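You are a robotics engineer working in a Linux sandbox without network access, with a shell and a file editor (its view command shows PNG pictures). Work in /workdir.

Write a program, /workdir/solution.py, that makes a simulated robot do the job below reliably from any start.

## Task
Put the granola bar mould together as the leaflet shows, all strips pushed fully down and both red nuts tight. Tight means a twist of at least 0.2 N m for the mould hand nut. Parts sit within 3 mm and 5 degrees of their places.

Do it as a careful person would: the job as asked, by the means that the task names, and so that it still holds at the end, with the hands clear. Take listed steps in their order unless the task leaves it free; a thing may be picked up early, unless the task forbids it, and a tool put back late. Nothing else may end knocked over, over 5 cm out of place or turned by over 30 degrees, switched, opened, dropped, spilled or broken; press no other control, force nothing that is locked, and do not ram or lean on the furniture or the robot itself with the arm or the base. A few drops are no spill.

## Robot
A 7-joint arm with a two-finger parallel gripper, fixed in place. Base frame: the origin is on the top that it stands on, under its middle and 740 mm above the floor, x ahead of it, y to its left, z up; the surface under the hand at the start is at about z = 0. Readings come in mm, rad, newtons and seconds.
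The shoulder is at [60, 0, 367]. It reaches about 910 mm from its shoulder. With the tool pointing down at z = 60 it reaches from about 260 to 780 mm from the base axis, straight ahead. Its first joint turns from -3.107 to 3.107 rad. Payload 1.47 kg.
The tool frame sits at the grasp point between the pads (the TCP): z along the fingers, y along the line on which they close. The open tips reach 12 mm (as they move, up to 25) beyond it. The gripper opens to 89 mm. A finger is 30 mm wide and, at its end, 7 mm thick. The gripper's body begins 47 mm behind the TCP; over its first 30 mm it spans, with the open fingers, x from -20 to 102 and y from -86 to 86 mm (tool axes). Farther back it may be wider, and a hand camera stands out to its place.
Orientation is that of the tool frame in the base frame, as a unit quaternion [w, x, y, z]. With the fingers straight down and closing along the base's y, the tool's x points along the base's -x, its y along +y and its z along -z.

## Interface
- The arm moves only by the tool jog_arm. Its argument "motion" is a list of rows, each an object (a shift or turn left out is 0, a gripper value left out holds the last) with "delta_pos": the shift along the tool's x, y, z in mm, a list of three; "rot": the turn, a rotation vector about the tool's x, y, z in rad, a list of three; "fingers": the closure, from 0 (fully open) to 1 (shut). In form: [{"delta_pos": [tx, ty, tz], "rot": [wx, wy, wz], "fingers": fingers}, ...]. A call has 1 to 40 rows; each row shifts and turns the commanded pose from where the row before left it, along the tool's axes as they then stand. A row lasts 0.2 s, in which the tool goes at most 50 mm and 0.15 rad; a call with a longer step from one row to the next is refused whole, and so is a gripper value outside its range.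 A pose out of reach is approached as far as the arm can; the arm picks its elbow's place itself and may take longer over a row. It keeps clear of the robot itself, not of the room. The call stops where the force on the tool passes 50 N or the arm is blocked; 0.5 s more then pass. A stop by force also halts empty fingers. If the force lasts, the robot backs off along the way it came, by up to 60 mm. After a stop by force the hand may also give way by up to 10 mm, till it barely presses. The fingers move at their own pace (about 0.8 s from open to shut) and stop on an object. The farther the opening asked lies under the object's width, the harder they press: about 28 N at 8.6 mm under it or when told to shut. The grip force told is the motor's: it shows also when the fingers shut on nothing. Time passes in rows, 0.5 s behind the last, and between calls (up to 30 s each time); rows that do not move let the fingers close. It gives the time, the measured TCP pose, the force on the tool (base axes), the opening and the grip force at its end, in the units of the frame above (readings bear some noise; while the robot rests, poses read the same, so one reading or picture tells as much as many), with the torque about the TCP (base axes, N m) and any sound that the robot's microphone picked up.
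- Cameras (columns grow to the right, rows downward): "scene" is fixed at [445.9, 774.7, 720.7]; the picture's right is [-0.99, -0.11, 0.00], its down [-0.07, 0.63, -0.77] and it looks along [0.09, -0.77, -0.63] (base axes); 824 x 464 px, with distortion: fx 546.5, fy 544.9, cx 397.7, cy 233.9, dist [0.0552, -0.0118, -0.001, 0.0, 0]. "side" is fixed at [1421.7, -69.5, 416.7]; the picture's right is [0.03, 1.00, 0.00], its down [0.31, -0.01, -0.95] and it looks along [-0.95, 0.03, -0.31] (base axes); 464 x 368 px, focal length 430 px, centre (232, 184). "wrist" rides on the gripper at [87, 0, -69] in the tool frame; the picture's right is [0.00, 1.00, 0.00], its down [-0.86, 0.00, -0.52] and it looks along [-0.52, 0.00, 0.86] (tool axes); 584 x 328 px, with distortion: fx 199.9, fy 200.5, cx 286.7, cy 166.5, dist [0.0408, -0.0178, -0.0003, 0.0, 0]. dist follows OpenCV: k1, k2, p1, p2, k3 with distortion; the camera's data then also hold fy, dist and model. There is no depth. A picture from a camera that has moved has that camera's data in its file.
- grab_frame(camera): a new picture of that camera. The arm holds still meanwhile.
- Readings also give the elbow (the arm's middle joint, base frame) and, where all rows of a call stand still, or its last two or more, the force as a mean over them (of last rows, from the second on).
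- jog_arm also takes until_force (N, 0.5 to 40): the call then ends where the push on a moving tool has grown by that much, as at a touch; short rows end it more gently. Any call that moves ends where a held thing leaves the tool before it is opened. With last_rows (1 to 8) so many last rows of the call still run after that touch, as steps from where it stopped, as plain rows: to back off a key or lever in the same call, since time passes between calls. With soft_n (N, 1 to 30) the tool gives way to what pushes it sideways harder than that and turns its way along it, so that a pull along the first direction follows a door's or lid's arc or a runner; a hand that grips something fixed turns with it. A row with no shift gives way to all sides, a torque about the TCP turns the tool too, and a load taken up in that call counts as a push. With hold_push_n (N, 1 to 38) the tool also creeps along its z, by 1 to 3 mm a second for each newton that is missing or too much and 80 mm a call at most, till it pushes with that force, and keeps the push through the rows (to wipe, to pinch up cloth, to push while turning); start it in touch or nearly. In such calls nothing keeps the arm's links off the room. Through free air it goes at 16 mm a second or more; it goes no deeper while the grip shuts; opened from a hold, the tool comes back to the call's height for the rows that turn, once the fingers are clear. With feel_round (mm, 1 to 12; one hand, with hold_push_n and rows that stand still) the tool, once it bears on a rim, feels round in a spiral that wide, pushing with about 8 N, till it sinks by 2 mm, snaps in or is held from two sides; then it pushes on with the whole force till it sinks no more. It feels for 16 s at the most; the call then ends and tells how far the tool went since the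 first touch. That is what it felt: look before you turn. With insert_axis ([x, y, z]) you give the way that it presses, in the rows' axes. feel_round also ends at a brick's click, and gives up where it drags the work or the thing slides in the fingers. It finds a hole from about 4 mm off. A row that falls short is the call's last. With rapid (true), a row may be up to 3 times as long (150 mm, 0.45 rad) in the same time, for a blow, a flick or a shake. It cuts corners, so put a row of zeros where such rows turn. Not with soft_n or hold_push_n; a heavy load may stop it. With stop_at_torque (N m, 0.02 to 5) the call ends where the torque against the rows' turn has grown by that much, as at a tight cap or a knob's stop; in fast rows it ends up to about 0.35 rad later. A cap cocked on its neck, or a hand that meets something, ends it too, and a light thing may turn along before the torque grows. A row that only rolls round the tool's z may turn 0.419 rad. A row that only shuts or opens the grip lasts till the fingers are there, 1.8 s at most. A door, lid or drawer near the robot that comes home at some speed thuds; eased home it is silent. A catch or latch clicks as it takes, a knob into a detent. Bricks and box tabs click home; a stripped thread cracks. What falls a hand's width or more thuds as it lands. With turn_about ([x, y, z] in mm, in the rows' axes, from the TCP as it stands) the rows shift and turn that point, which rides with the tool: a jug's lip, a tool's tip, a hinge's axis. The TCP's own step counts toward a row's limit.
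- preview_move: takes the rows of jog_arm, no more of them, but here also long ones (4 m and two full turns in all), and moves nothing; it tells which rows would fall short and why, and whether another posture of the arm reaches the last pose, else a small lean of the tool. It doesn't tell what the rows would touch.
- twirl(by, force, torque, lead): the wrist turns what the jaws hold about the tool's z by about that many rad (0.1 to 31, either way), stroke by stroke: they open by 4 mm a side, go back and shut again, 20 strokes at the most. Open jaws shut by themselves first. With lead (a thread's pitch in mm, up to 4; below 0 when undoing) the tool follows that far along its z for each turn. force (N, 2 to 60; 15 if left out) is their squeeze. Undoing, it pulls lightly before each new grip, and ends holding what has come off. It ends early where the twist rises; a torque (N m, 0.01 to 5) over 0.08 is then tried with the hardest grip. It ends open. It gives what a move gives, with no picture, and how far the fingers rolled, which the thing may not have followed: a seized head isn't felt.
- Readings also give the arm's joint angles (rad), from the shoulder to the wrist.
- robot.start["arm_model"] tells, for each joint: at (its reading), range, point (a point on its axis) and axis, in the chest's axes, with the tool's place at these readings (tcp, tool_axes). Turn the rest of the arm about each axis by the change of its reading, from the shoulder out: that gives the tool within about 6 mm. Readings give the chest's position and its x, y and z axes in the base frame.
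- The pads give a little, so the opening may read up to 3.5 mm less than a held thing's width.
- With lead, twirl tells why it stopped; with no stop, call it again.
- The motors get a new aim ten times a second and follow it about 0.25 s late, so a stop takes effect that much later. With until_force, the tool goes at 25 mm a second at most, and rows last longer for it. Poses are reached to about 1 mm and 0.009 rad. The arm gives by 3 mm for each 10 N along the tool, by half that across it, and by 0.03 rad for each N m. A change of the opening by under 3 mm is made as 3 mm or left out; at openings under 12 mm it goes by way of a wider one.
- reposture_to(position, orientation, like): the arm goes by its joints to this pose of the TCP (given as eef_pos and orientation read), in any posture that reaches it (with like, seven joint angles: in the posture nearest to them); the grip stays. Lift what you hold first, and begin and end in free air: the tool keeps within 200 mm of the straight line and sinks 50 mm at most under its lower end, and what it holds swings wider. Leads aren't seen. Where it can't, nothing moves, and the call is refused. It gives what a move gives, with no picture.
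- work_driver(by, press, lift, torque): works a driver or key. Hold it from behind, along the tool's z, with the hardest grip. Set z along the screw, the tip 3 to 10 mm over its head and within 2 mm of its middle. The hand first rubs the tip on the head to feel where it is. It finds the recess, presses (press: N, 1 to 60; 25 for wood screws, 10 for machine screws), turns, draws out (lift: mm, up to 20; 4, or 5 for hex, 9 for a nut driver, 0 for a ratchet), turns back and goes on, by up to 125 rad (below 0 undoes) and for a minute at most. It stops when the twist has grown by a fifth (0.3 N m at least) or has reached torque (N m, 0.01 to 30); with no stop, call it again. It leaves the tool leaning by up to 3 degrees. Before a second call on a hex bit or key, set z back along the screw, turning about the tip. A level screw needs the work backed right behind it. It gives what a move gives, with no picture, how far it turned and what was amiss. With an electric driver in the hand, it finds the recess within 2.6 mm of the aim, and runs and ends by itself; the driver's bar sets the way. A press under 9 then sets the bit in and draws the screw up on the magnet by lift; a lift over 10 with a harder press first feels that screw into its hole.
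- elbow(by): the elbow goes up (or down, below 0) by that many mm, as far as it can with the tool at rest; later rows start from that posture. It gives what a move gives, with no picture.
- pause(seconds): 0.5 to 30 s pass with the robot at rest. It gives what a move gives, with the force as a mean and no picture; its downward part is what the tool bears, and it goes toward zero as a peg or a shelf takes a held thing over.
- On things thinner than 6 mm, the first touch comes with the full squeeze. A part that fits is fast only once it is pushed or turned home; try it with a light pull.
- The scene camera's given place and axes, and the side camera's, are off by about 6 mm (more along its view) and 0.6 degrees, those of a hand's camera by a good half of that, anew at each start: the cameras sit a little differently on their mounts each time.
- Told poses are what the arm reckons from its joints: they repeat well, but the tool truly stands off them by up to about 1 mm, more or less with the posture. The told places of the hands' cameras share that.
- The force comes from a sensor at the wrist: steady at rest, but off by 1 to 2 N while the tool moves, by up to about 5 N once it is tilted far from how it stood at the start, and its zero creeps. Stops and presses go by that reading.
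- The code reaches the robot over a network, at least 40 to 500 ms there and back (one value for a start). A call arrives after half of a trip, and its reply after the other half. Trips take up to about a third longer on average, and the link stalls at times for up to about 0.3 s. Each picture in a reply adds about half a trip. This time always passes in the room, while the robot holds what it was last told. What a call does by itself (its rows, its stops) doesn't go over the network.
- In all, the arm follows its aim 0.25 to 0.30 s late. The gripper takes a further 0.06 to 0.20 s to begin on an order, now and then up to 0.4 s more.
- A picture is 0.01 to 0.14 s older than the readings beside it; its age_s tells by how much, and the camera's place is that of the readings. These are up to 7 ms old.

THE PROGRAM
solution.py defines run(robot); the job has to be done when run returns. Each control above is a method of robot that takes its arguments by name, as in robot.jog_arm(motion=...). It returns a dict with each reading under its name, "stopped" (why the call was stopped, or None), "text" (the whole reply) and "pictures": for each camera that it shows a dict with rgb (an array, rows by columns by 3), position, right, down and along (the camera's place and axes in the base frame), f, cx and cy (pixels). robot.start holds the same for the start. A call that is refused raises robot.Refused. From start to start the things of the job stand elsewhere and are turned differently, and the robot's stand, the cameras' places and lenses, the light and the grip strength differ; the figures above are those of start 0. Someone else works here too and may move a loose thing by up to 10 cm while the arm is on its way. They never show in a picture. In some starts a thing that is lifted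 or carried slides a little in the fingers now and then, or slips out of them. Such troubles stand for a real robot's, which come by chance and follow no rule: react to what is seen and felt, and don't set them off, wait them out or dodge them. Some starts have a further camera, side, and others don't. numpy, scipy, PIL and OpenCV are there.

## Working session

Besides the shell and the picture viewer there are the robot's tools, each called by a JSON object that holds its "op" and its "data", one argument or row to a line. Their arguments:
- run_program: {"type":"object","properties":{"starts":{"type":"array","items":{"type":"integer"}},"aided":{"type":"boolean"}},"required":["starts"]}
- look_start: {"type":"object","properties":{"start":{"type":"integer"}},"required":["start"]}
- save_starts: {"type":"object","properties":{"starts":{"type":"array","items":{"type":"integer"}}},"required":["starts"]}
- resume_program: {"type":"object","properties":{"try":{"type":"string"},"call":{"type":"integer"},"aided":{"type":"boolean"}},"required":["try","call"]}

Start 0 reads:
time: 0.0
eef_pos: [460.8, -44.9, 295.8]
orientation: [0.0, -0.002, 1.0, 0.0]
ft_force: [0.0, 0.0, 0.0]
torque: [0.0, 0.0, 0.0]
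gripper_width: 88.8
grip_force: 0.1
joint angles: [-1.63, -0.887, 1.244, 2.264, 0.848, 1.358, 2.349]
elbow: [122.0, 213.0, 564.9]
chest position: [-0.1, -0.0, 367.1]
chest axes: [[1.0, 0.0004, 0.0], [-0.0004, 1.0, 0.0], [0.0, 0.0, 1.0]]
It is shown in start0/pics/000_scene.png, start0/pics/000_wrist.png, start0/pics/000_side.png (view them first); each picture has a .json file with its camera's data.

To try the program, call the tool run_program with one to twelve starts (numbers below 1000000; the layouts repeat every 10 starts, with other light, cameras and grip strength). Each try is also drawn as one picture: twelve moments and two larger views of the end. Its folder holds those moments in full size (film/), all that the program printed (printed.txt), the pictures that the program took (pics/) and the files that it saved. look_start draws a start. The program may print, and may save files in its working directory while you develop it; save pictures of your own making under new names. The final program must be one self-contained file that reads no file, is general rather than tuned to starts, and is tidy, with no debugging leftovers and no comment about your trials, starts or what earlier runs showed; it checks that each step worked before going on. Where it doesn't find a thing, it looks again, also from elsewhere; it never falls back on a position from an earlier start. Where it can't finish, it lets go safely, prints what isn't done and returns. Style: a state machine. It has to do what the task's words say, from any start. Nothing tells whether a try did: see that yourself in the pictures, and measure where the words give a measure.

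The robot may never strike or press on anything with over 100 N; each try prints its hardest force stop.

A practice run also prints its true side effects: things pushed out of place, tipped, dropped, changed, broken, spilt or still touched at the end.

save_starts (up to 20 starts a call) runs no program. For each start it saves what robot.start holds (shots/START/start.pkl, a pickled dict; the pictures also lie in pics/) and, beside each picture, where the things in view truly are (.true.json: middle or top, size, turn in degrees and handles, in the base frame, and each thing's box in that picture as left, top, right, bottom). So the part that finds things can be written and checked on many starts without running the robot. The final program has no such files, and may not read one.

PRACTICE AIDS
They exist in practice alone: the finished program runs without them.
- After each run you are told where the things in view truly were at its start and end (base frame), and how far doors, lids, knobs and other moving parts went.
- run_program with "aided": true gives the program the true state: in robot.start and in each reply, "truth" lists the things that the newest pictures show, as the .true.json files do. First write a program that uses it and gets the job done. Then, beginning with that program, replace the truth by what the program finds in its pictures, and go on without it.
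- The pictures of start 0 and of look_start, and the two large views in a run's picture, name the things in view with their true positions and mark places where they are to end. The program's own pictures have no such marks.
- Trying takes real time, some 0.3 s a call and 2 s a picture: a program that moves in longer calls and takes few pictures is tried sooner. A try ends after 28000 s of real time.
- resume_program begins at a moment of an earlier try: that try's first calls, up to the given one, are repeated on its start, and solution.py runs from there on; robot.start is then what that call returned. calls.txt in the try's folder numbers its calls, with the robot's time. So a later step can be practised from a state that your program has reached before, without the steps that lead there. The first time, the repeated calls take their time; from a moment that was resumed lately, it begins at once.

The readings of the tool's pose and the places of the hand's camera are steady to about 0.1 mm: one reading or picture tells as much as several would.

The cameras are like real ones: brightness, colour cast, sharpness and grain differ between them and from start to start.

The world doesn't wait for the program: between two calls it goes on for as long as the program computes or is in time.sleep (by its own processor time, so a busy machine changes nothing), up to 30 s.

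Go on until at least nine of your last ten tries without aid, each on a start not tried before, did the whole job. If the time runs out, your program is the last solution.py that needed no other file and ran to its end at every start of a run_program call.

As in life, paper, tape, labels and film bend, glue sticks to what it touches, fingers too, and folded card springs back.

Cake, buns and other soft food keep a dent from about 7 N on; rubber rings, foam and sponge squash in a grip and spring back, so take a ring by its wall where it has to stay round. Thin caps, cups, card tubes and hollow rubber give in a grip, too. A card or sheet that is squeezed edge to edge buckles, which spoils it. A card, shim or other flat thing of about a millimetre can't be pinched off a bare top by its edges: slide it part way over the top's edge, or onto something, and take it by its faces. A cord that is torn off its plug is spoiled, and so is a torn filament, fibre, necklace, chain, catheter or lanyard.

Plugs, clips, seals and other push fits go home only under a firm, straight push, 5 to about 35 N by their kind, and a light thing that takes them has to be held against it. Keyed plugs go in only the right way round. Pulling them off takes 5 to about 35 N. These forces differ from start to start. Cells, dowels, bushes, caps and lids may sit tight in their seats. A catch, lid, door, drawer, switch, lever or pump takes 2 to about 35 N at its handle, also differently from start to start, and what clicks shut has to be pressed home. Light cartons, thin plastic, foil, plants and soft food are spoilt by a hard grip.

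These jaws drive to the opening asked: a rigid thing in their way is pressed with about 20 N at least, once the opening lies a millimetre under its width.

```bash
cd /workdir; ls -laR . | head -50; for f in start0/pics/*.json; do echo $f; cat $f; echo; done; nproc; free -g; python3 -c "import cv2, numpy, scipy; print(cv2.__version__, numpy.__version__, scipy.__version__)"
```

```text
.:
total 16
drwxr-xr-x  4 agent agent 4096 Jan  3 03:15 .
drwxr-xr-x 22 root  root  4096 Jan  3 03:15 ..
drwxr-xr-x  2 agent agent 4096 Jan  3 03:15 pics
drwxr-xr-x  3 agent agent 4096 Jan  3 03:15 start0

./pics:
total 8
drwxr-xr-x 2 agent agent 4096 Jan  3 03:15 .
drwxr-xr-x 4 agent agent 4096 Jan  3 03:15 ..

./start0:
total 12
drwxr-xr-x 3 agent agent 4096 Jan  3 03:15 .
drwxr-xr-x 4 agent agent 4096 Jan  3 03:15 ..
drwxr-xr-x 2 agent agent 4096 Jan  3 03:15 pics

./start0/pics:
total 1188
drwxr-xr-x 2 agent agent   4096 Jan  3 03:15 .
drwxr-xr-x 3 agent agent   4096 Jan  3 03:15 ..
-rw-r--r-- 1 agent agent    270 Jan  1  1970 000_scene.json
-rw-r--r-- 1 agent agent 594273 Jan  1  1970 000_scene.png
-rw-r--r-- 1 agent agent    195 Jan  1  1970 000_side.json
-rw-r--r-- 1 agent agent 284701 Jan  1  1970 000_side.png
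-rw-r--r-- 1 agent agent    267 Jan  1  1970 000_wrist.json
-rw-r--r-- 1 agent agent 307768 Jan  1  1970 000_wrist.png
start0/pics/000_scene.json
{"position": [445.9, 774.7, 720.7], "right": [-0.9939, -0.1099, 0.0], "down": [-0.0695, 0.629, -0.7743], "along": [0.0851, -0.7696, -0.6328], "f": 546.5, "cx": 397.7, "cy": 233.9, "fy": 544.9, "dist": [0.0552, -0.0118, -0.001, 0.0, 0], "model": "radial", "age_s": 0.048}
start0/pics/000_side.json
{"position": [1421.7, -69.5, 416.7], "right": [0.0293, 0.9996, 0.0], "down": [0.3114, -0.0091, -0.9502], "along": [-0.9498, 0.0279, -0.3115], "f": 430.4, "cx": 232.0, "cy": 184.0, "age_s": 0.052}
start0/pics/000_wrist.json
{"position": [373.7, -44.8, 367.5], "right": [-0.0026, 1.0, 0.0007], "down": [0.8563, 0.0018, 0.5165], "along": [0.5165, 0.002, -0.8563], "f": 199.9, "cx": 286.7, "cy": 166.5, "fy": 200.5, "dist": [0.0408, -0.0178, -0.0003, 0.0, 0], "model": "radial", "age_s": 0.053}
2
               total        used        free      shared  buff/cache   available
Mem:               3           0           3           0           0           3
Swap:              0           0           0
4.12.0 2.3.5 1.16.1
```

View /workdir/start0/pics/000_scene.png

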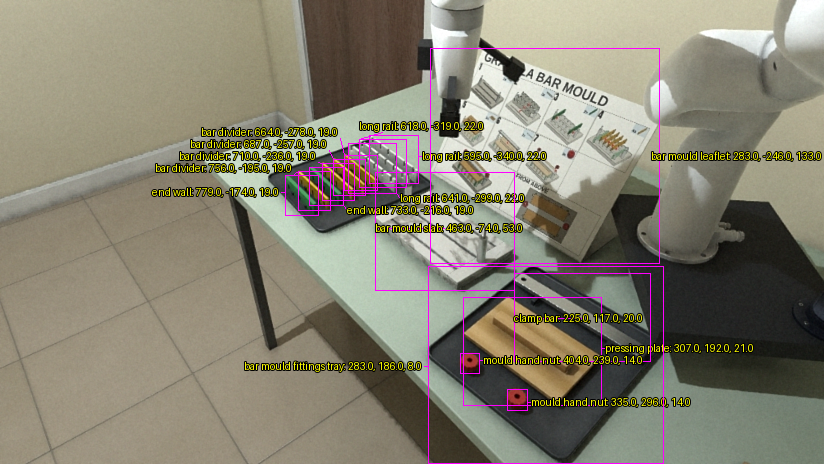

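View /workdir/start0/pics/000_wrist.png

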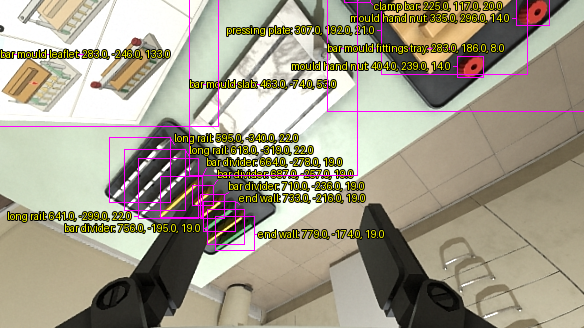

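View /workdir/start0/pics/000_side.png

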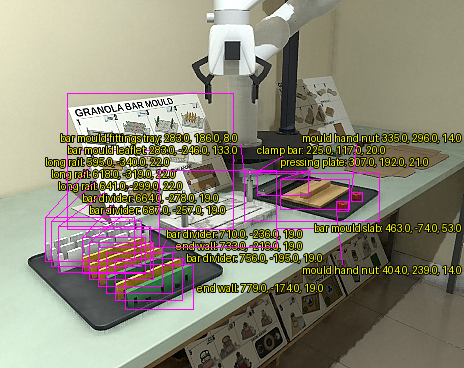

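{"op": "save_starts", "data": {
  "starts": [0,1,2,3,4,5,6,7,8,9,10,11,12,13,14,15,16,17,18,19]
}}

```text
shots/0: start.pkl, pics/000_scene.true.json, pics/000_wrist.true.json, pics/000_side.true.json
shots/1: start.pkl, pics/000_scene.true.json, pics/000_wrist.true.json, pics/000_side.true.json
shots/2: start.pkl, pics/000_scene.true.json, pics/000_wrist.true.json, pics/000_side.true.json
shots/3: start.pkl, pics/000_scene.true.json, pics/000_wrist.true.json, pics/000_side.true.json
shots/4: start.pkl, pics/000_scene.true.json, pics/000_wrist.true.json, pics/000_side.true.json
start 5: the simulator could not run this start; take another
shots/6: start.pkl, pics/000_scene.true.json, pics/000_wrist.true.json, pics/000_side.true.json
shots/7: start.pkl, pics/000_scene.true.json, pics/000_wrist.true.json, pics/000_side.true.json
shots/8: start.pkl, pics/000_scene.true.json, pics/000_wrist.true.json, pics/000_side.true.json
start 9: the simulator could not run this start; take another
shots/10: start.pkl, pics/000_scene.true.json, pics/000_wrist.true.json, pics/000_side.true.json
shots/11: start.pkl, pics/000_scene.true.json, pics/000_wrist.true.json, pics/000_side.true.json
shots/12: start.pkl, pics/000_scene.true.json, pics/000_wrist.true.json, pics/000_side.true.json
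shots/13: start.pkl, pics/000_scene.true.json, pics/000_wrist.true.json, pics/000_side.true.json
shots/14: start.pkl, pics/000_scene.true.json, pics/000_wrist.true.json, pics/000_side.true.json
shots/15: start.pkl, pics/000_scene.true.json, pics/000_wrist.true.json, pics/000_side.true.json
shots/16: start.pkl, pics/000_scene.true.json, pics/000_wrist.true.json, pics/000_side.true.json
shots/17: start.pkl, pics/000_scene.true.json, pics/000_wrist.true.json, pics/000_side.true.json
shots/18: start.pkl, pics/000_scene.true.json, pics/000_wrist.true.json, pics/000_side.true.json
shots/19: start.pkl, pics/000_scene.true.json, pics/000_wrist.true.json, pics/000_side.true.json
```

```bash
cd /workdir; ls -R shots/0; cat shots/0/pics/000_scene.true.json; echo; python3 -c "
import pickle
d=pickle.load(open('shots/0/start.pkl','rb'))
for k,v in d.items():
    if k=='pictures':
        for c,p in v.items():
            print(c,{a:(b.shape if a=='rgb' else b) for a,b in p.items()})
    else: print(k,v)
"
```

```text
shots/0:
pics
start.pkl

shots/0/pics:
000_scene.json
000_scene.png
000_scene.true.json
000_side.json
000_side.png
000_side.true.json
000_wrist.json
000_wrist.png
000_wrist.true.json
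{"time_s": 0.0, "things": [{"name": "end wall", "centre": [779.0, -174.0, 19.0], "size": [132.0, 8.0, 30.0], "yaw": 132.0, "tilt": 0, "foot_top_z": [4.0, 34.0], "box": [285, 175, 318, 215]}, {"name": "bar divider", "centre": [756.0, -195.0, 19.0], "size": [132.0, 5.0, 30.0], "yaw": 132.0, "tilt": 0, "foot_top_z": [4.0, 34.0], "box": [298, 171, 330, 210]}, {"name": "end wall", "centre": [733.0, -216.0, 19.0], "size": [132.0, 8.0, 30.0], "yaw": 132.0, "tilt": 0, "foot_top_z": [4.0, 34.0], "box": [309, 167, 343, 205]}, {"name": "bar divider", "centre": [710.0, -236.0, 19.0], "size": [132.0, 5.0, 30.0], "yaw": 132.0, "tilt": 0, "foot_top_z": [4.0, 34.0], "box": [322, 163, 354, 200]}, {"name": "bar divider", "centre": [687.0, -257.0, 19.0], "size": [132.0, 5.0, 30.0], "yaw": 132.0, "tilt": 0, "foot_top_z": [4.0, 34.0], "box": [333, 159, 365, 195]}, {"name": "bar divider", "centre": [664.0, -278.0, 19.0], "size": [132.0, 5.0, 30.0], "yaw": 132.0, "tilt": 0, "foot_top_z": [4.0, 34.0], "box": [344, 155, 377, 190]}, {"name": "long rail", "centre": [641.0, -299.0, 22.0], "size": [194.0, 5.0, 36.0], "yaw": 132.0, "tilt": 0, "foot_top_z": [4.0, 40.0], "box": [348, 143, 396, 193]}, {"name": "long rail", "centre": [618.0, -319.0, 22.0], "size": [194.0, 5.0, 36.0], "yaw": 132.0, "tilt": 0, "foot_top_z": [4.0, 40.0], "box": [359, 139, 406, 187]}, {"name": "long rail", "centre": [595.0, -340.0, 22.0], "size": [194.0, 5.0, 36.0], "yaw": 132.0, "tilt": 0, "foot_top_z": [4.0, 40.0], "box": [369, 135, 418, 183]}, {"name": "pressing plate", "centre": [307.0, 192.0, 21.0], "size": [180.0, 120.0, 33.0], "yaw": 140.0, "tilt": 0, "foot_top_z": [4.0, 37.0], "box": [463, 297, 601, 405]}, {"name": "clamp bar", "centre": [225.0, 117.0, 20.0], "size": [242.0, 26.0, 8.0], "yaw": 140.0, "tilt": 0, "foot_top_z":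 [16.0, 24.0], "box": [514, 273, 650, 361]}, {"name": "mould hand nut", "centre": [404.0, 239.0, 14.0], "size": [27.0, 26.0, 20.0], "yaw": 140.0, "tilt": 0, "foot_top_z": [4.0, 24.0], "box": [460, 353, 479, 373]}, {"name": "mould hand nut", "centre": [335.0, 296.0, 14.0], "size": [27.0, 26.0, 20.0], "yaw": 140.0, "tilt": 0, "foot_top_z": [4.0, 24.0], "box": [507, 389, 527, 410]}, {"name": "bar mould slab", "centre": [463.0, -74.0, 53.0], "size": [250.0, 150.0, 106.0], "yaw": 135.0, "tilt": 0, "foot_top_z": [0.0, 106.0], "box": [375, 172, 514, 290]}, {"name": "bar mould leaflet", "centre": [283.0, -246.0, 133.0], "size": [420.0, 193.0, 265.0], "yaw": 137.0, "tilt": 0, "foot_top_z": [0.0, 265.0], "box": [430, 48, 659, 263]}, {"name": "bar mould fittings tray", "centre": [283.0, 186.0, 8.0], "size": [260.0, 300.0, 16.0], "yaw": 140.0, "tilt": 0, "foot_top_z": [0.0, 16.0], "box": [428, 266, 663, 463]}]}
stopped None
text time: 0.0
eef_pos: [460.8, -44.9, 295.8]
orientation: [0.0, -0.002, 1.0, 0.0]
ft_force: [0.0, 0.0, 0.0]
torque: [0.0, 0.0, 0.0]
gripper_width: 88.8
grip_force: 0.1
joint angles: [-1.63, -0.887, 1.244, 2.264, 0.848, 1.358, 2.349]
elbow: [122.0, 213.0, 564.9]
chest position: [-0.1, -0.0, 367.1]
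chest axes: [[1.0, 0.0004, 0.0], [-0.0004, 1.0, 0.0], [0.0, 0.0, 1.0]]
time 0.0
eef_pos [460.8, -44.9, 295.8]
orientation [0.0, -0.002, 1.0, 0.0]
ft_force [0.0, 0.0, 0.0]
torque [0.0, 0.0, 0.0]
gripper_width 88.8
grip_force 0.1
joint angles [-1.63, -0.887, 1.244, 2.264, 0.848, 1.358, 2.349]
elbow [122.0, 213.0, 564.9]
chest position [-0.1, -0.0, 367.1]
chest axes [[1.0, 0.0004, 0.0], [-0.0004, 1.0, 0.0], [0.0, 0.0, 1.0]]
scene {'position': array([445.9, 774.7, 720.7]), 'right': array([-0.9939, -0.1099,  0.    ]), 'down': array([-0.0695,  0.629 , -0.7743]), 'along': array([ 0.0851, -0.7696, -0.6328]), 'f': 546.5, 'cx': 397.7, 'cy': 233.9, 'fy': 544.9, 'dist': array([ 0.0552, -0.0118, -0.001 ,  0.    ,  0.    ]), 'model': 'radial', 'age_s': 0.048, 'rgb': (464, 824, 3)}
wrist {'position': array([373.7, -44.8, 367.5]), 'right': array([-2.6e-03,  1.0e+00,  7.0e-04]), 'down': array([0.8563, 0.0018, 0.5165]), 'along': array([ 0.5165,  0.002 , -0.8563]), 'f': 199.9, 'cx': 286.7, 'cy': 166.5, 'fy': 200.5, 'dist': array([ 0.0408, -0.0178, -0.0003,  0.    ,  0.    ]), 'model': 'radial', 'age_s': 0.053, 'rgb': (328, 584, 3)}
side {'position': array([1421.7,  -69.5,  416.7]), 'right': array([0.0293, 0.9996, 0.    ]), 'down': array([ 0.3114, -0.0091, -0.9502]), 'along': array([-0.9498,  0.0279, -0.3115]), 'f': 430.4, 'cx': 232.0, 'cy': 184.0, 'age_s': 0.052, 'rgb': (368, 464, 3)}
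arm_model {'at': [-1.63031, -0.8868, 1.24355, 2.26352, 0.84875, 1.35752, 2.34991], 'range': [[-3.05433, 3.05433], [-2.02458, 2.05949], [-3.05433, 3.05433], [-0.05236, 3.15905], [-3.05433, 3.05433], [-1.65806, 3.10669], [-3.05433, 3.05433]], 'point': [[60.0, 0.0, 0.0], [60.0, 0.0, 0.0], [73.5, 226.7, 185.2], [122.5, 213.1, 198.3], [407.3, 8.9, 175.7], [407.3, 8.9, 175.7], [460.8, -45.1, 78.7]], 'axis': [[0.0, 0.0, 1.0], [0.9982, -0.0595, 0.0], [0.0461, 0.7736, 0.6319], [0.3564, 0.5782, -0.7339], [0.6886, -0.6935, -0.212], [0.7095, 0.7047, -0.0008], [-0.0007, -0.0004, -1.0]], 'slides': [False, False, False, False, False, False, False], 'tcp': [460.7, -45.2, -71.1], 'tool_axes': [[-1.0, -0.0029, 0.0007], [-0.0029, 1.0, -0.0004], [-0.0007, -0.0004, -1.0]]}
```

```bash
cd /workdir; mkdir -p v; python3 -c "
import cv2
for c in ['scene','wrist','side']:
    im=cv2.imread('shots/0/pics/000_%s.png'%c)
    cv2.imwrite('v/%s.png'%c,cv2.resize(im,None,fx=2.2,fy=2.2,interpolation=cv2.INTER_CUBIC))
"
python3 -c "
import json,glob
for s in range(20):
    try: d=json.load(open('shots/%d/pics/000_scene.true.json'%s))
    except: continue
    print('---',s)
    for t in d['things']: print('  ',t['name'],t['centre'],t['size'],t['yaw'])
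" | head -200
```

```text
--- 0
   end wall [779.0, -174.0, 19.0] [132.0, 8.0, 30.0] 132.0
   bar divider [756.0, -195.0, 19.0] [132.0, 5.0, 30.0] 132.0
   end wall [733.0, -216.0, 19.0] [132.0, 8.0, 30.0] 132.0
   bar divider [710.0, -236.0, 19.0] [132.0, 5.0, 30.0] 132.0
   bar divider [687.0, -257.0, 19.0] [132.0, 5.0, 30.0] 132.0
   bar divider [664.0, -278.0, 19.0] [132.0, 5.0, 30.0] 132.0
   long rail [641.0, -299.0, 22.0] [194.0, 5.0, 36.0] 132.0
   long rail [618.0, -319.0, 22.0] [194.0, 5.0, 36.0] 132.0
   long rail [595.0, -340.0, 22.0] [194.0, 5.0, 36.0] 132.0
   pressing plate [307.0, 192.0, 21.0] [180.0, 120.0, 33.0] 140.0
   clamp bar [225.0, 117.0, 20.0] [242.0, 26.0, 8.0] 140.0
   mould hand nut [404.0, 239.0, 14.0] [27.0, 26.0, 20.0] 140.0
   mould hand nut [335.0, 296.0, 14.0] [27.0, 26.0, 20.0] 140.0
   bar mould slab [463.0, -74.0, 53.0] [250.0, 150.0, 106.0] 135.0
   bar mould leaflet [283.0, -246.0, 133.0] [420.0, 193.0, 265.0] 137.0
   bar mould fittings tray [283.0, 186.0, 8.0] [260.0, 300.0, 16.0] 140.0
--- 1
   end wall [796.0, -198.0, 19.0] [132.0, 8.0, 30.0] 130.0
   bar divider [772.0, -218.0, 19.0] [132.0, 5.0, 30.0] 130.0
   end wall [748.0, -237.0, 19.0] [132.0, 8.0, 30.0] 130.0
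   bar divider [724.0, -257.0, 19.0] [132.0, 5.0, 30.0] 130.0
   bar divider [700.0, -277.0, 19.0] [132.0, 5.0, 30.0] 130.0
   bar divider [676.0, -297.0, 19.0] [132.0, 5.0, 30.0] 130.0
   long rail [652.0, -316.0, 22.0] [194.0, 5.0, 36.0] 130.0
   long rail [628.0, -336.0, 22.0] [194.0, 5.0, 36.0] 130.0
   long rail [605.0, -356.0, 22.0] [194.0, 5.0, 36.0] 130.0
   pressing plate [301.0, 189.0, 21.0] [180.0, 120.0, 33.0] 138.0
   clamp bar [216.0, 118.0, 20.0] [242.0, 26.0, 8.0] 138.0
   mould hand nut [400.0, 231.0, 14.0] [27.0, 26.0, 20.0] 138.0
   mould hand nut [334.0, 292.0, 14.0] [27.0, 26.0, 20.0] 138.0
   bar mould leaflet [295.0, -279.0, 133.0] [420.0, 193.0, 265.0] 134.0
   bar mould slab [463.0, -74.0, 53.0] [250.0, 150.0, 106.0] 135.0
   bar mould parts tray [700.0, -277.0, 7.0] [260.0, 300.0, 13.0] 130.0
--- 2
   end wall [769.0, -154.0, 19.0] [132.0, 8.0, 30.0] 140.0
   bar divider [749.0, -178.0, 19.0] [132.0, 5.0, 30.0] 140.0
   end wall [729.0, -201.0, 19.0] [132.0, 8.0, 30.0] 140.0
   bar divider [708.0, -225.0, 19.0] [132.0, 5.0, 30.0] 140.0
   bar divider [688.0, -249.0, 19.0] [132.0, 5.0, 30.0] 140.0
   bar divider [668.0, -272.0, 19.0] [132.0, 5.0, 30.0] 140.0
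   long rail [648.0, -296.0, 22.0] [194.0, 5.0, 36.0] 140.0
   long rail [628.0, -319.0, 22.0] [194.0, 5.0, 36.0] 140.0
   long rail [608.0, -343.0, 22.0] [194.0, 5.0, 36.0] 140.0
   pressing plate [306.0, 165.0, 21.0] [180.0, 120.0, 33.0] 123.0
   clamp bar [205.0, 118.0, 20.0] [242.0, 26.0, 8.0] 123.0
   mould hand nut [412.0, 181.0, 14.0] [27.0, 26.0, 20.0] 123.0
   mould hand nut [363.0, 257.0, 14.0] [27.0, 26.0, 20.0] 123.0
   bar mould leaflet [289.0, -258.0, 133.0] [420.0, 193.0, 265.0] 134.0
   bar mould slab [463.0, -74.0, 53.0] [250.0, 150.0, 106.0] 135.0
--- 3
   end wall [797.0, -187.0, 19.0] [132.0, 8.0, 30.0] 133.0
   bar divider [774.0, -208.0, 19.0] [132.0, 5.0, 30.0] 133.0
   end wall [751.0, -229.0, 19.0] [132.0, 8.0, 30.0] 133.0
   bar divider [729.0, -250.0, 19.0] [132.0, 5.0, 30.0] 133.0
   bar divider [706.0, -271.0, 19.0] [132.0, 5.0, 30.0] 133.0
   bar divider [683.0, -293.0, 19.0] [132.0, 5.0, 30.0] 133.0
   long rail [660.0, -314.0, 22.0] [194.0, 5.0, 36.0] 133.0
   long rail [638.0, -335.0, 22.0] [194.0, 5.0, 36.0] 133.0
   long rail [615.0, -356.0, 22.0] [194.0, 5.0, 36.0] 133.0
   pressing plate [295.0, 159.0, 21.0] [180.0, 120.0, 33.0] 134.0
   clamp bar [205.0, 94.0, 20.0] [242.0, 26.0, 8.0] 134.0
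   mould hand nut [396.0, 195.0, 14.0] [27.0, 26.0, 20.0] 134.0
   mould hand nut [334.0, 259.0, 14.0] [27.0, 26.0, 20.0] 134.0
   bar mould leaflet [306.0, -295.0, 133.0] [420.0, 193.0, 265.0] 130.0
   bar mould slab [463.0, -74.0, 53.0] [250.0, 150.0, 106.0] 135.0
   bar mould parts tray [706.0, -271.0, 7.0] [260.0, 300.0, 13.0] 133.0
--- 4
   end wall [779.0, -160.0, 19.0] [132.0, 8.0, 30.0] 137.0
   bar divider [758.0, -183.0, 19.0] [132.0, 5.0, 30.0] 137.0
   end wall [736.0, -205.0, 19.0] [132.0, 8.0, 30.0] 137.0
   bar divider [715.0, -228.0, 19.0] [132.0, 5.0, 30.0] 137.0
   bar divider [694.0, -250.0, 19.0] [132.0, 5.0, 30.0] 137.0
   bar divider [673.0, -273.0, 19.0] [132.0, 5.0, 30.0] 137.0
   long rail [651.0, -296.0, 22.0] [194.0, 5.0, 36.0] 137.0
   long rail [630.0, -318.0, 22.0] [194.0, 5.0, 36.0] 137.0
   long rail [609.0, -341.0, 22.0] [194.0, 5.0, 36.0] 137.0
   pressing plate [303.0, 154.0, 21.0] [180.0, 120.0, 33.0] 137.0
   clamp bar [216.0, 85.0, 20.0] [242.0, 26.0, 8.0] 137.0
   mould hand nut [403.0, 195.0, 14.0] [27.0, 26.0, 20.0] 137.0
   mould hand nut [337.0, 257.0, 14.0] [27.0, 26.0, 20.0] 137.0
   bar mould slab [463.0, -74.0, 53.0] [250.0, 150.0, 106.0] 135.0
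   bar mould fittings tray [278.0, 150.0, 8.0] [260.0, 300.0, 16.0] 137.0
   bar mould leaflet [303.0, -283.0, 133.0] [420.0, 193.0, 265.0] 133.0
--- 6
   end wall [783.0, -182.0, 19.0] [132.0, 8.0, 30.0] 129.0
   bar divider [758.0, -202.0, 19.0] [132.0, 5.0, 30.0] 129.0
   end wall [734.0, -221.0, 19.0] [132.0, 8.0, 30.0] 129.0
   bar divider [710.0, -241.0, 19.0] [132.0, 5.0, 30.0] 129.0
   bar divider [686.0, -260.0, 19.0] [132.0, 5.0, 30.0] 129.0
   bar divider [662.0, -280.0, 19.0] [132.0, 5.0, 30.0] 129.0
   long rail [638.0, -299.0, 22.0] [194.0, 5.0, 36.0] 129.0
   long rail [614.0, -319.0, 22.0] [194.0, 5.0, 36.0] 129.0
   long rail [590.0, -338.0, 22.0] [194.0, 5.0, 36.0] 129.0
   pressing plate [297.0, 158.0, 21.0] [180.0, 120.0, 33.0] 141.0
   clamp bar [217.0, 82.0, 20.0] [242.0, 26.0, 8.0] 141.0
   mould hand nut [394.0, 207.0, 14.0] [27.0, 26.0, 20.0] 141.0
   mould hand nut [324.0, 263.0, 14.0] [27.0, 26.0, 20.0] 141.0
   bar mould leaflet [305.0, -273.0, 133.0] [420.0, 193.0, 265.0] 135.0
   bar mould slab [463.0, -74.0, 53.0] [250.0, 150.0, 106.0] 135.0
   bar mould parts tray [686.0, -260.0, 7.0] [260.0, 300.0, 13.0] 129.0
--- 7
   end wall [774.0, -162.0, 19.0] [132.0, 8.0, 30.0] 135.0
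   bar divider [752.0, -184.0, 19.0] [132.0, 5.0, 30.0] 135.0
   end wall [730.0, -206.0, 19.0] [132.0, 8.0, 30.0] 135.0
   bar divider [708.0, -228.0, 19.0] [132.0, 5.0, 30.0] 135.0
   bar divider [686.0, -250.0, 19.0] [132.0, 5.0, 30.0] 135.0
   bar divider [664.0, -272.0, 19.0] [132.0, 5.0, 30.0] 135.0
   long rail [642.0, -294.0, 22.0] [194.0, 5.0, 36.0] 135.0
   long rail [621.0, -316.0, 22.0] [194.0, 5.0, 36.0] 135.0
   long rail [599.0, -338.0, 22.0] [194.0, 5.0, 36.0] 135.0
   pressing plate [279.0, 180.0, 21.0] [180.0, 120.0, 33.0] 140.0
   clamp bar [197.0, 105.0, 20.0] [242.0, 26.0, 8.0] 140.0
   mould hand nut [376.0, 226.0, 14.0] [27.0, 26.0, 20.0] 140.0
   mould hand nut [307.0, 284.0, 14.0] [27.0, 26.0, 20.0] 140.0
   bar mould leaflet [267.0, -240.0, 133.0] [420.0, 193.0, 265.0] 133.0
   bar mould parts tray [686.0, -250.0, 7.0] [260.0, 300.0, 13.0] 135.0
--- 8
   end wall [767.0, -172.0, 19.0] [132.0, 8.0, 30.0] 135.0
   bar divider [745.0, -194.0, 19.0] [132.0, 5.0, 30.0] 135.0
   end wall [723.0, -216.0, 19.0] [132.0, 8.0, 30.0] 135.0
   bar divider [701.0, -238.0, 19.0] [132.0, 5.0, 30.0] 135.0
   bar divider [679.0, -259.0, 19.0] [132.0, 5.0, 30.0] 135.0
   bar divider [657.0, -281.0, 19.0] [132.0, 5.0, 30.0] 135.0
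   long rail [635.0, -303.0, 22.0] [194.0, 5.0, 36.0] 135.0
   long rail [613.0, -325.0, 22.0] [194.0, 5.0, 36.0] 135.0
   long rail [591.0, -347.0, 22.0] [194.0, 5.0, 36.0] 135.0
   pressing plate [305.0, 199.0, 21.0] [180.0, 120.0, 33.0] 140.0
   clamp bar [222.0, 125.0, 20.0] [242.0, 26.0, 8.0] 140.0
   mould hand nut [403.0, 244.0, 14.0] [27.0, 26.0, 20.0] 140.0
   mould hand nut [334.0, 303.0, 14.0] [27.0, 26.0, 20.0] 140.0
   bar mould slab [463.0, -74.0, 53.0] [250.0, 150.0, 106.0] 135.0
   bar mould leaflet [264.0, -249.0, 133.0] [420.0, 193.0, 265.0] 133.0
   bar mould parts tray [679.0, -259.0, 7.0] [260.0, 300.0, 13.0] 135.0
--- 10
   end wall [779.0, -174.0, 19.0] [132.0, 8.0, 30.0] 132.0
   bar divider [756.0, -195.0, 19.0] [132.0, 5.0, 30.0] 132.0
   end wall [733.0, -216.0, 19.0] [132.0, 8.0, 30.0] 132.0
   bar divider [710.0, -236.0, 19.0] [132.0, 5.0, 30.0] 132.0
   bar divider [687.0, -257.0, 19.0] [132.0, 5.0, 30.0] 132.0
   bar divider [664.0, -278.0, 19.0] [132.0, 5.0, 30.0] 132.0
   long rail [641.0, -299.0, 22.0] [194.0, 5.0, 36.0] 132.0
   long rail [618.0, -319.0, 22.0] [194.0, 5.0, 36.0] 132.0
   long rail [595.0, -340.0, 22.0] [194.0, 5.0, 36.0] 132.0
   pressing plate [307.0, 192.0, 21.0] [180.0, 120.0, 33.0] 140.0
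   clamp bar [225.0, 117.0, 20.0] [242.0, 26.0, 8.0] 140.0
   mould hand nut [404.0, 239.0, 14.0] [27.0, 26.0, 20.0] 140.0
   mould hand nut [335.0, 296.0, 14.0] [27.0, 26.0, 20.0] 140.0
   bar mould fittings tray [283.0, 186.0, 8.0] [260.0, 300.0, 16.0] 140.0
--- 11
   end wall [796.0, -198.0, 19.0] [132.0, 8.0, 30.0] 130.0
   bar divider [772.0, -218.0, 19.0] [132.0, 5.0, 30.0] 130.0
   end wall [748.0, -237.0, 19.0] [132.0, 8.0, 30.0] 130.0
   bar divider [724.0, -257.0, 19.0] [132.0, 5.0, 30.0] 130.0
   bar divider [700.0, -277.0, 19.0] [132.0, 5.0, 30.0] 130.0
   bar divider [676.0, -297.0, 19.0] [132.0, 5.0, 30.0] 130.0
   long rail [652.0, -316.0, 22.0] [194.0, 5.0, 36.0] 130.0
   long rail [628.0, -336.0, 22.0] [194.0, 5.0, 36.0] 130.0
   long rail [605.0, -356.0, 22.0] [194.0, 5.0, 36.0] 130.0
   pressing plate [301.0, 189.0, 21.0] [180.0, 120.0, 33.0] 138.0
   clamp bar [216.0, 118.0, 20.0] [242.0, 26.0, 8.0] 138.0
   mould hand nut [400.0, 231.0, 14.0] [27.0, 26.0, 20.0] 138.0
   mould hand nut [334.0, 292.0, 14.0] [27.0, 26.0, 20.0] 138.0
   bar mould leaflet [295.0, -279.0, 133.0] [420.0, 193.0, 265.0] 134.0
   bar mould slab [463.0, -74.0, 53.0] [250.0, 150.0, 106.0] 135.0
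--- 12
   end wall [769.0, -154.0, 19.0] [132.0, 8.0, 30.0] 140.0
   bar divider [749.0, -178.0, 19.0] [132.0, 5.0, 30.0] 140.0
   end wall [729.0, -201.0, 19.0] [132.0, 8.0, 30.0] 140.0
   bar divider [708.0, -225.0, 19.0] [132.0, 5.0, 30.0] 140.0
   bar divider [688.0, -249.0, 19.0] [132.0, 5.0, 30.0] 140.0
   bar divider [668.0, -272.0, 19.0] [132.0, 5.0, 30.0] 140.0
   long rail [648.0, -296.0, 22.0] [194.0, 5.0, 36.0] 140.0
   long rail [628.0, -319.0, 22.0] [194.0, 5.0, 36.0] 140.0
   long rail [608.0, -343.0, 22.0] [194.0, 5.0, 36.0] 140.0
   pressing plate [306.0, 165.0, 21.0] [180.0, 120.0, 33.0] 123.0
   clamp bar [205.0, 118.0, 20.0] [242.0, 26.0, 8.0] 123.0
   mould hand nut [412.0, 181.0, 14.0] [27.0, 26.0, 20.0] 123.0
   mould hand nut [363.0, 257.0, 14.0] [27.0, 26.0, 20.0] 123.0
   bar mould fittings tray [281.0, 167.0, 8.0] [260.0, 300.0, 16.0] 123.0
   bar mould slab [463.0, -74.0, 53.0] [250.0, 150.0, 106.0] 135.0
--- 13
   end wall [797.0, -187.0, 19.0] [132.0, 8.0, 30.0] 133.0
   bar divider [774.0, -208.0, 19.0] [132.0, 5.0, 30.0] 133.0
   end wall [751.0, -229.0, 19.0] [132.0, 8.0, 30.0] 133.0
   bar divider [729.0, -250.0, 19.0] [132.0, 5.0, 30.0] 133.0
   bar divider [706.0, -271.0, 19.0] [132.0, 5.0, 30.0] 133.0
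   bar divider [683.0, -293.0, 19.0] [132.0, 5.0, 30.0] 133.0
   long rail [660.0, -314.0, 22.0] [194.0, 5.0, 36.0] 133.0
   long rail [638.0, -335.0, 22.0] [194.0, 5.0, 36.0] 133.0
   long rail [615.0, -356.0, 22.0] [194.0, 5.0, 36.0] 133.0
   pressing plate [295.0, 159.0, 21.0] [180.0, 120.0, 33.0] 134.0
   clamp bar [205.0, 94.0, 20.0] [242.0, 26.0, 8.0] 134.0
   mould hand nut [396.0, 195.0, 14.0] [27.0, 26.0, 20.0] 134.0
   mould hand nut [334.0, 259.0, 14.0] [27.0, 26.0, 20.0] 134.0
   bar mould slab [463.0, -74.0, 53.0] [250.0, 150.0, 106.0] 135.0
   bar mould fittings tray [270.0, 156.0, 8.0] [260.0, 300.0, 16.0] 134.0
--- 14
   end wall [779.0, -160.0, 19.0] [132.0, 8.0, 30.0] 137.0
   bar divider [758.0, -183.0, 19.0] [132.0, 5.0, 30.0] 137.0
```

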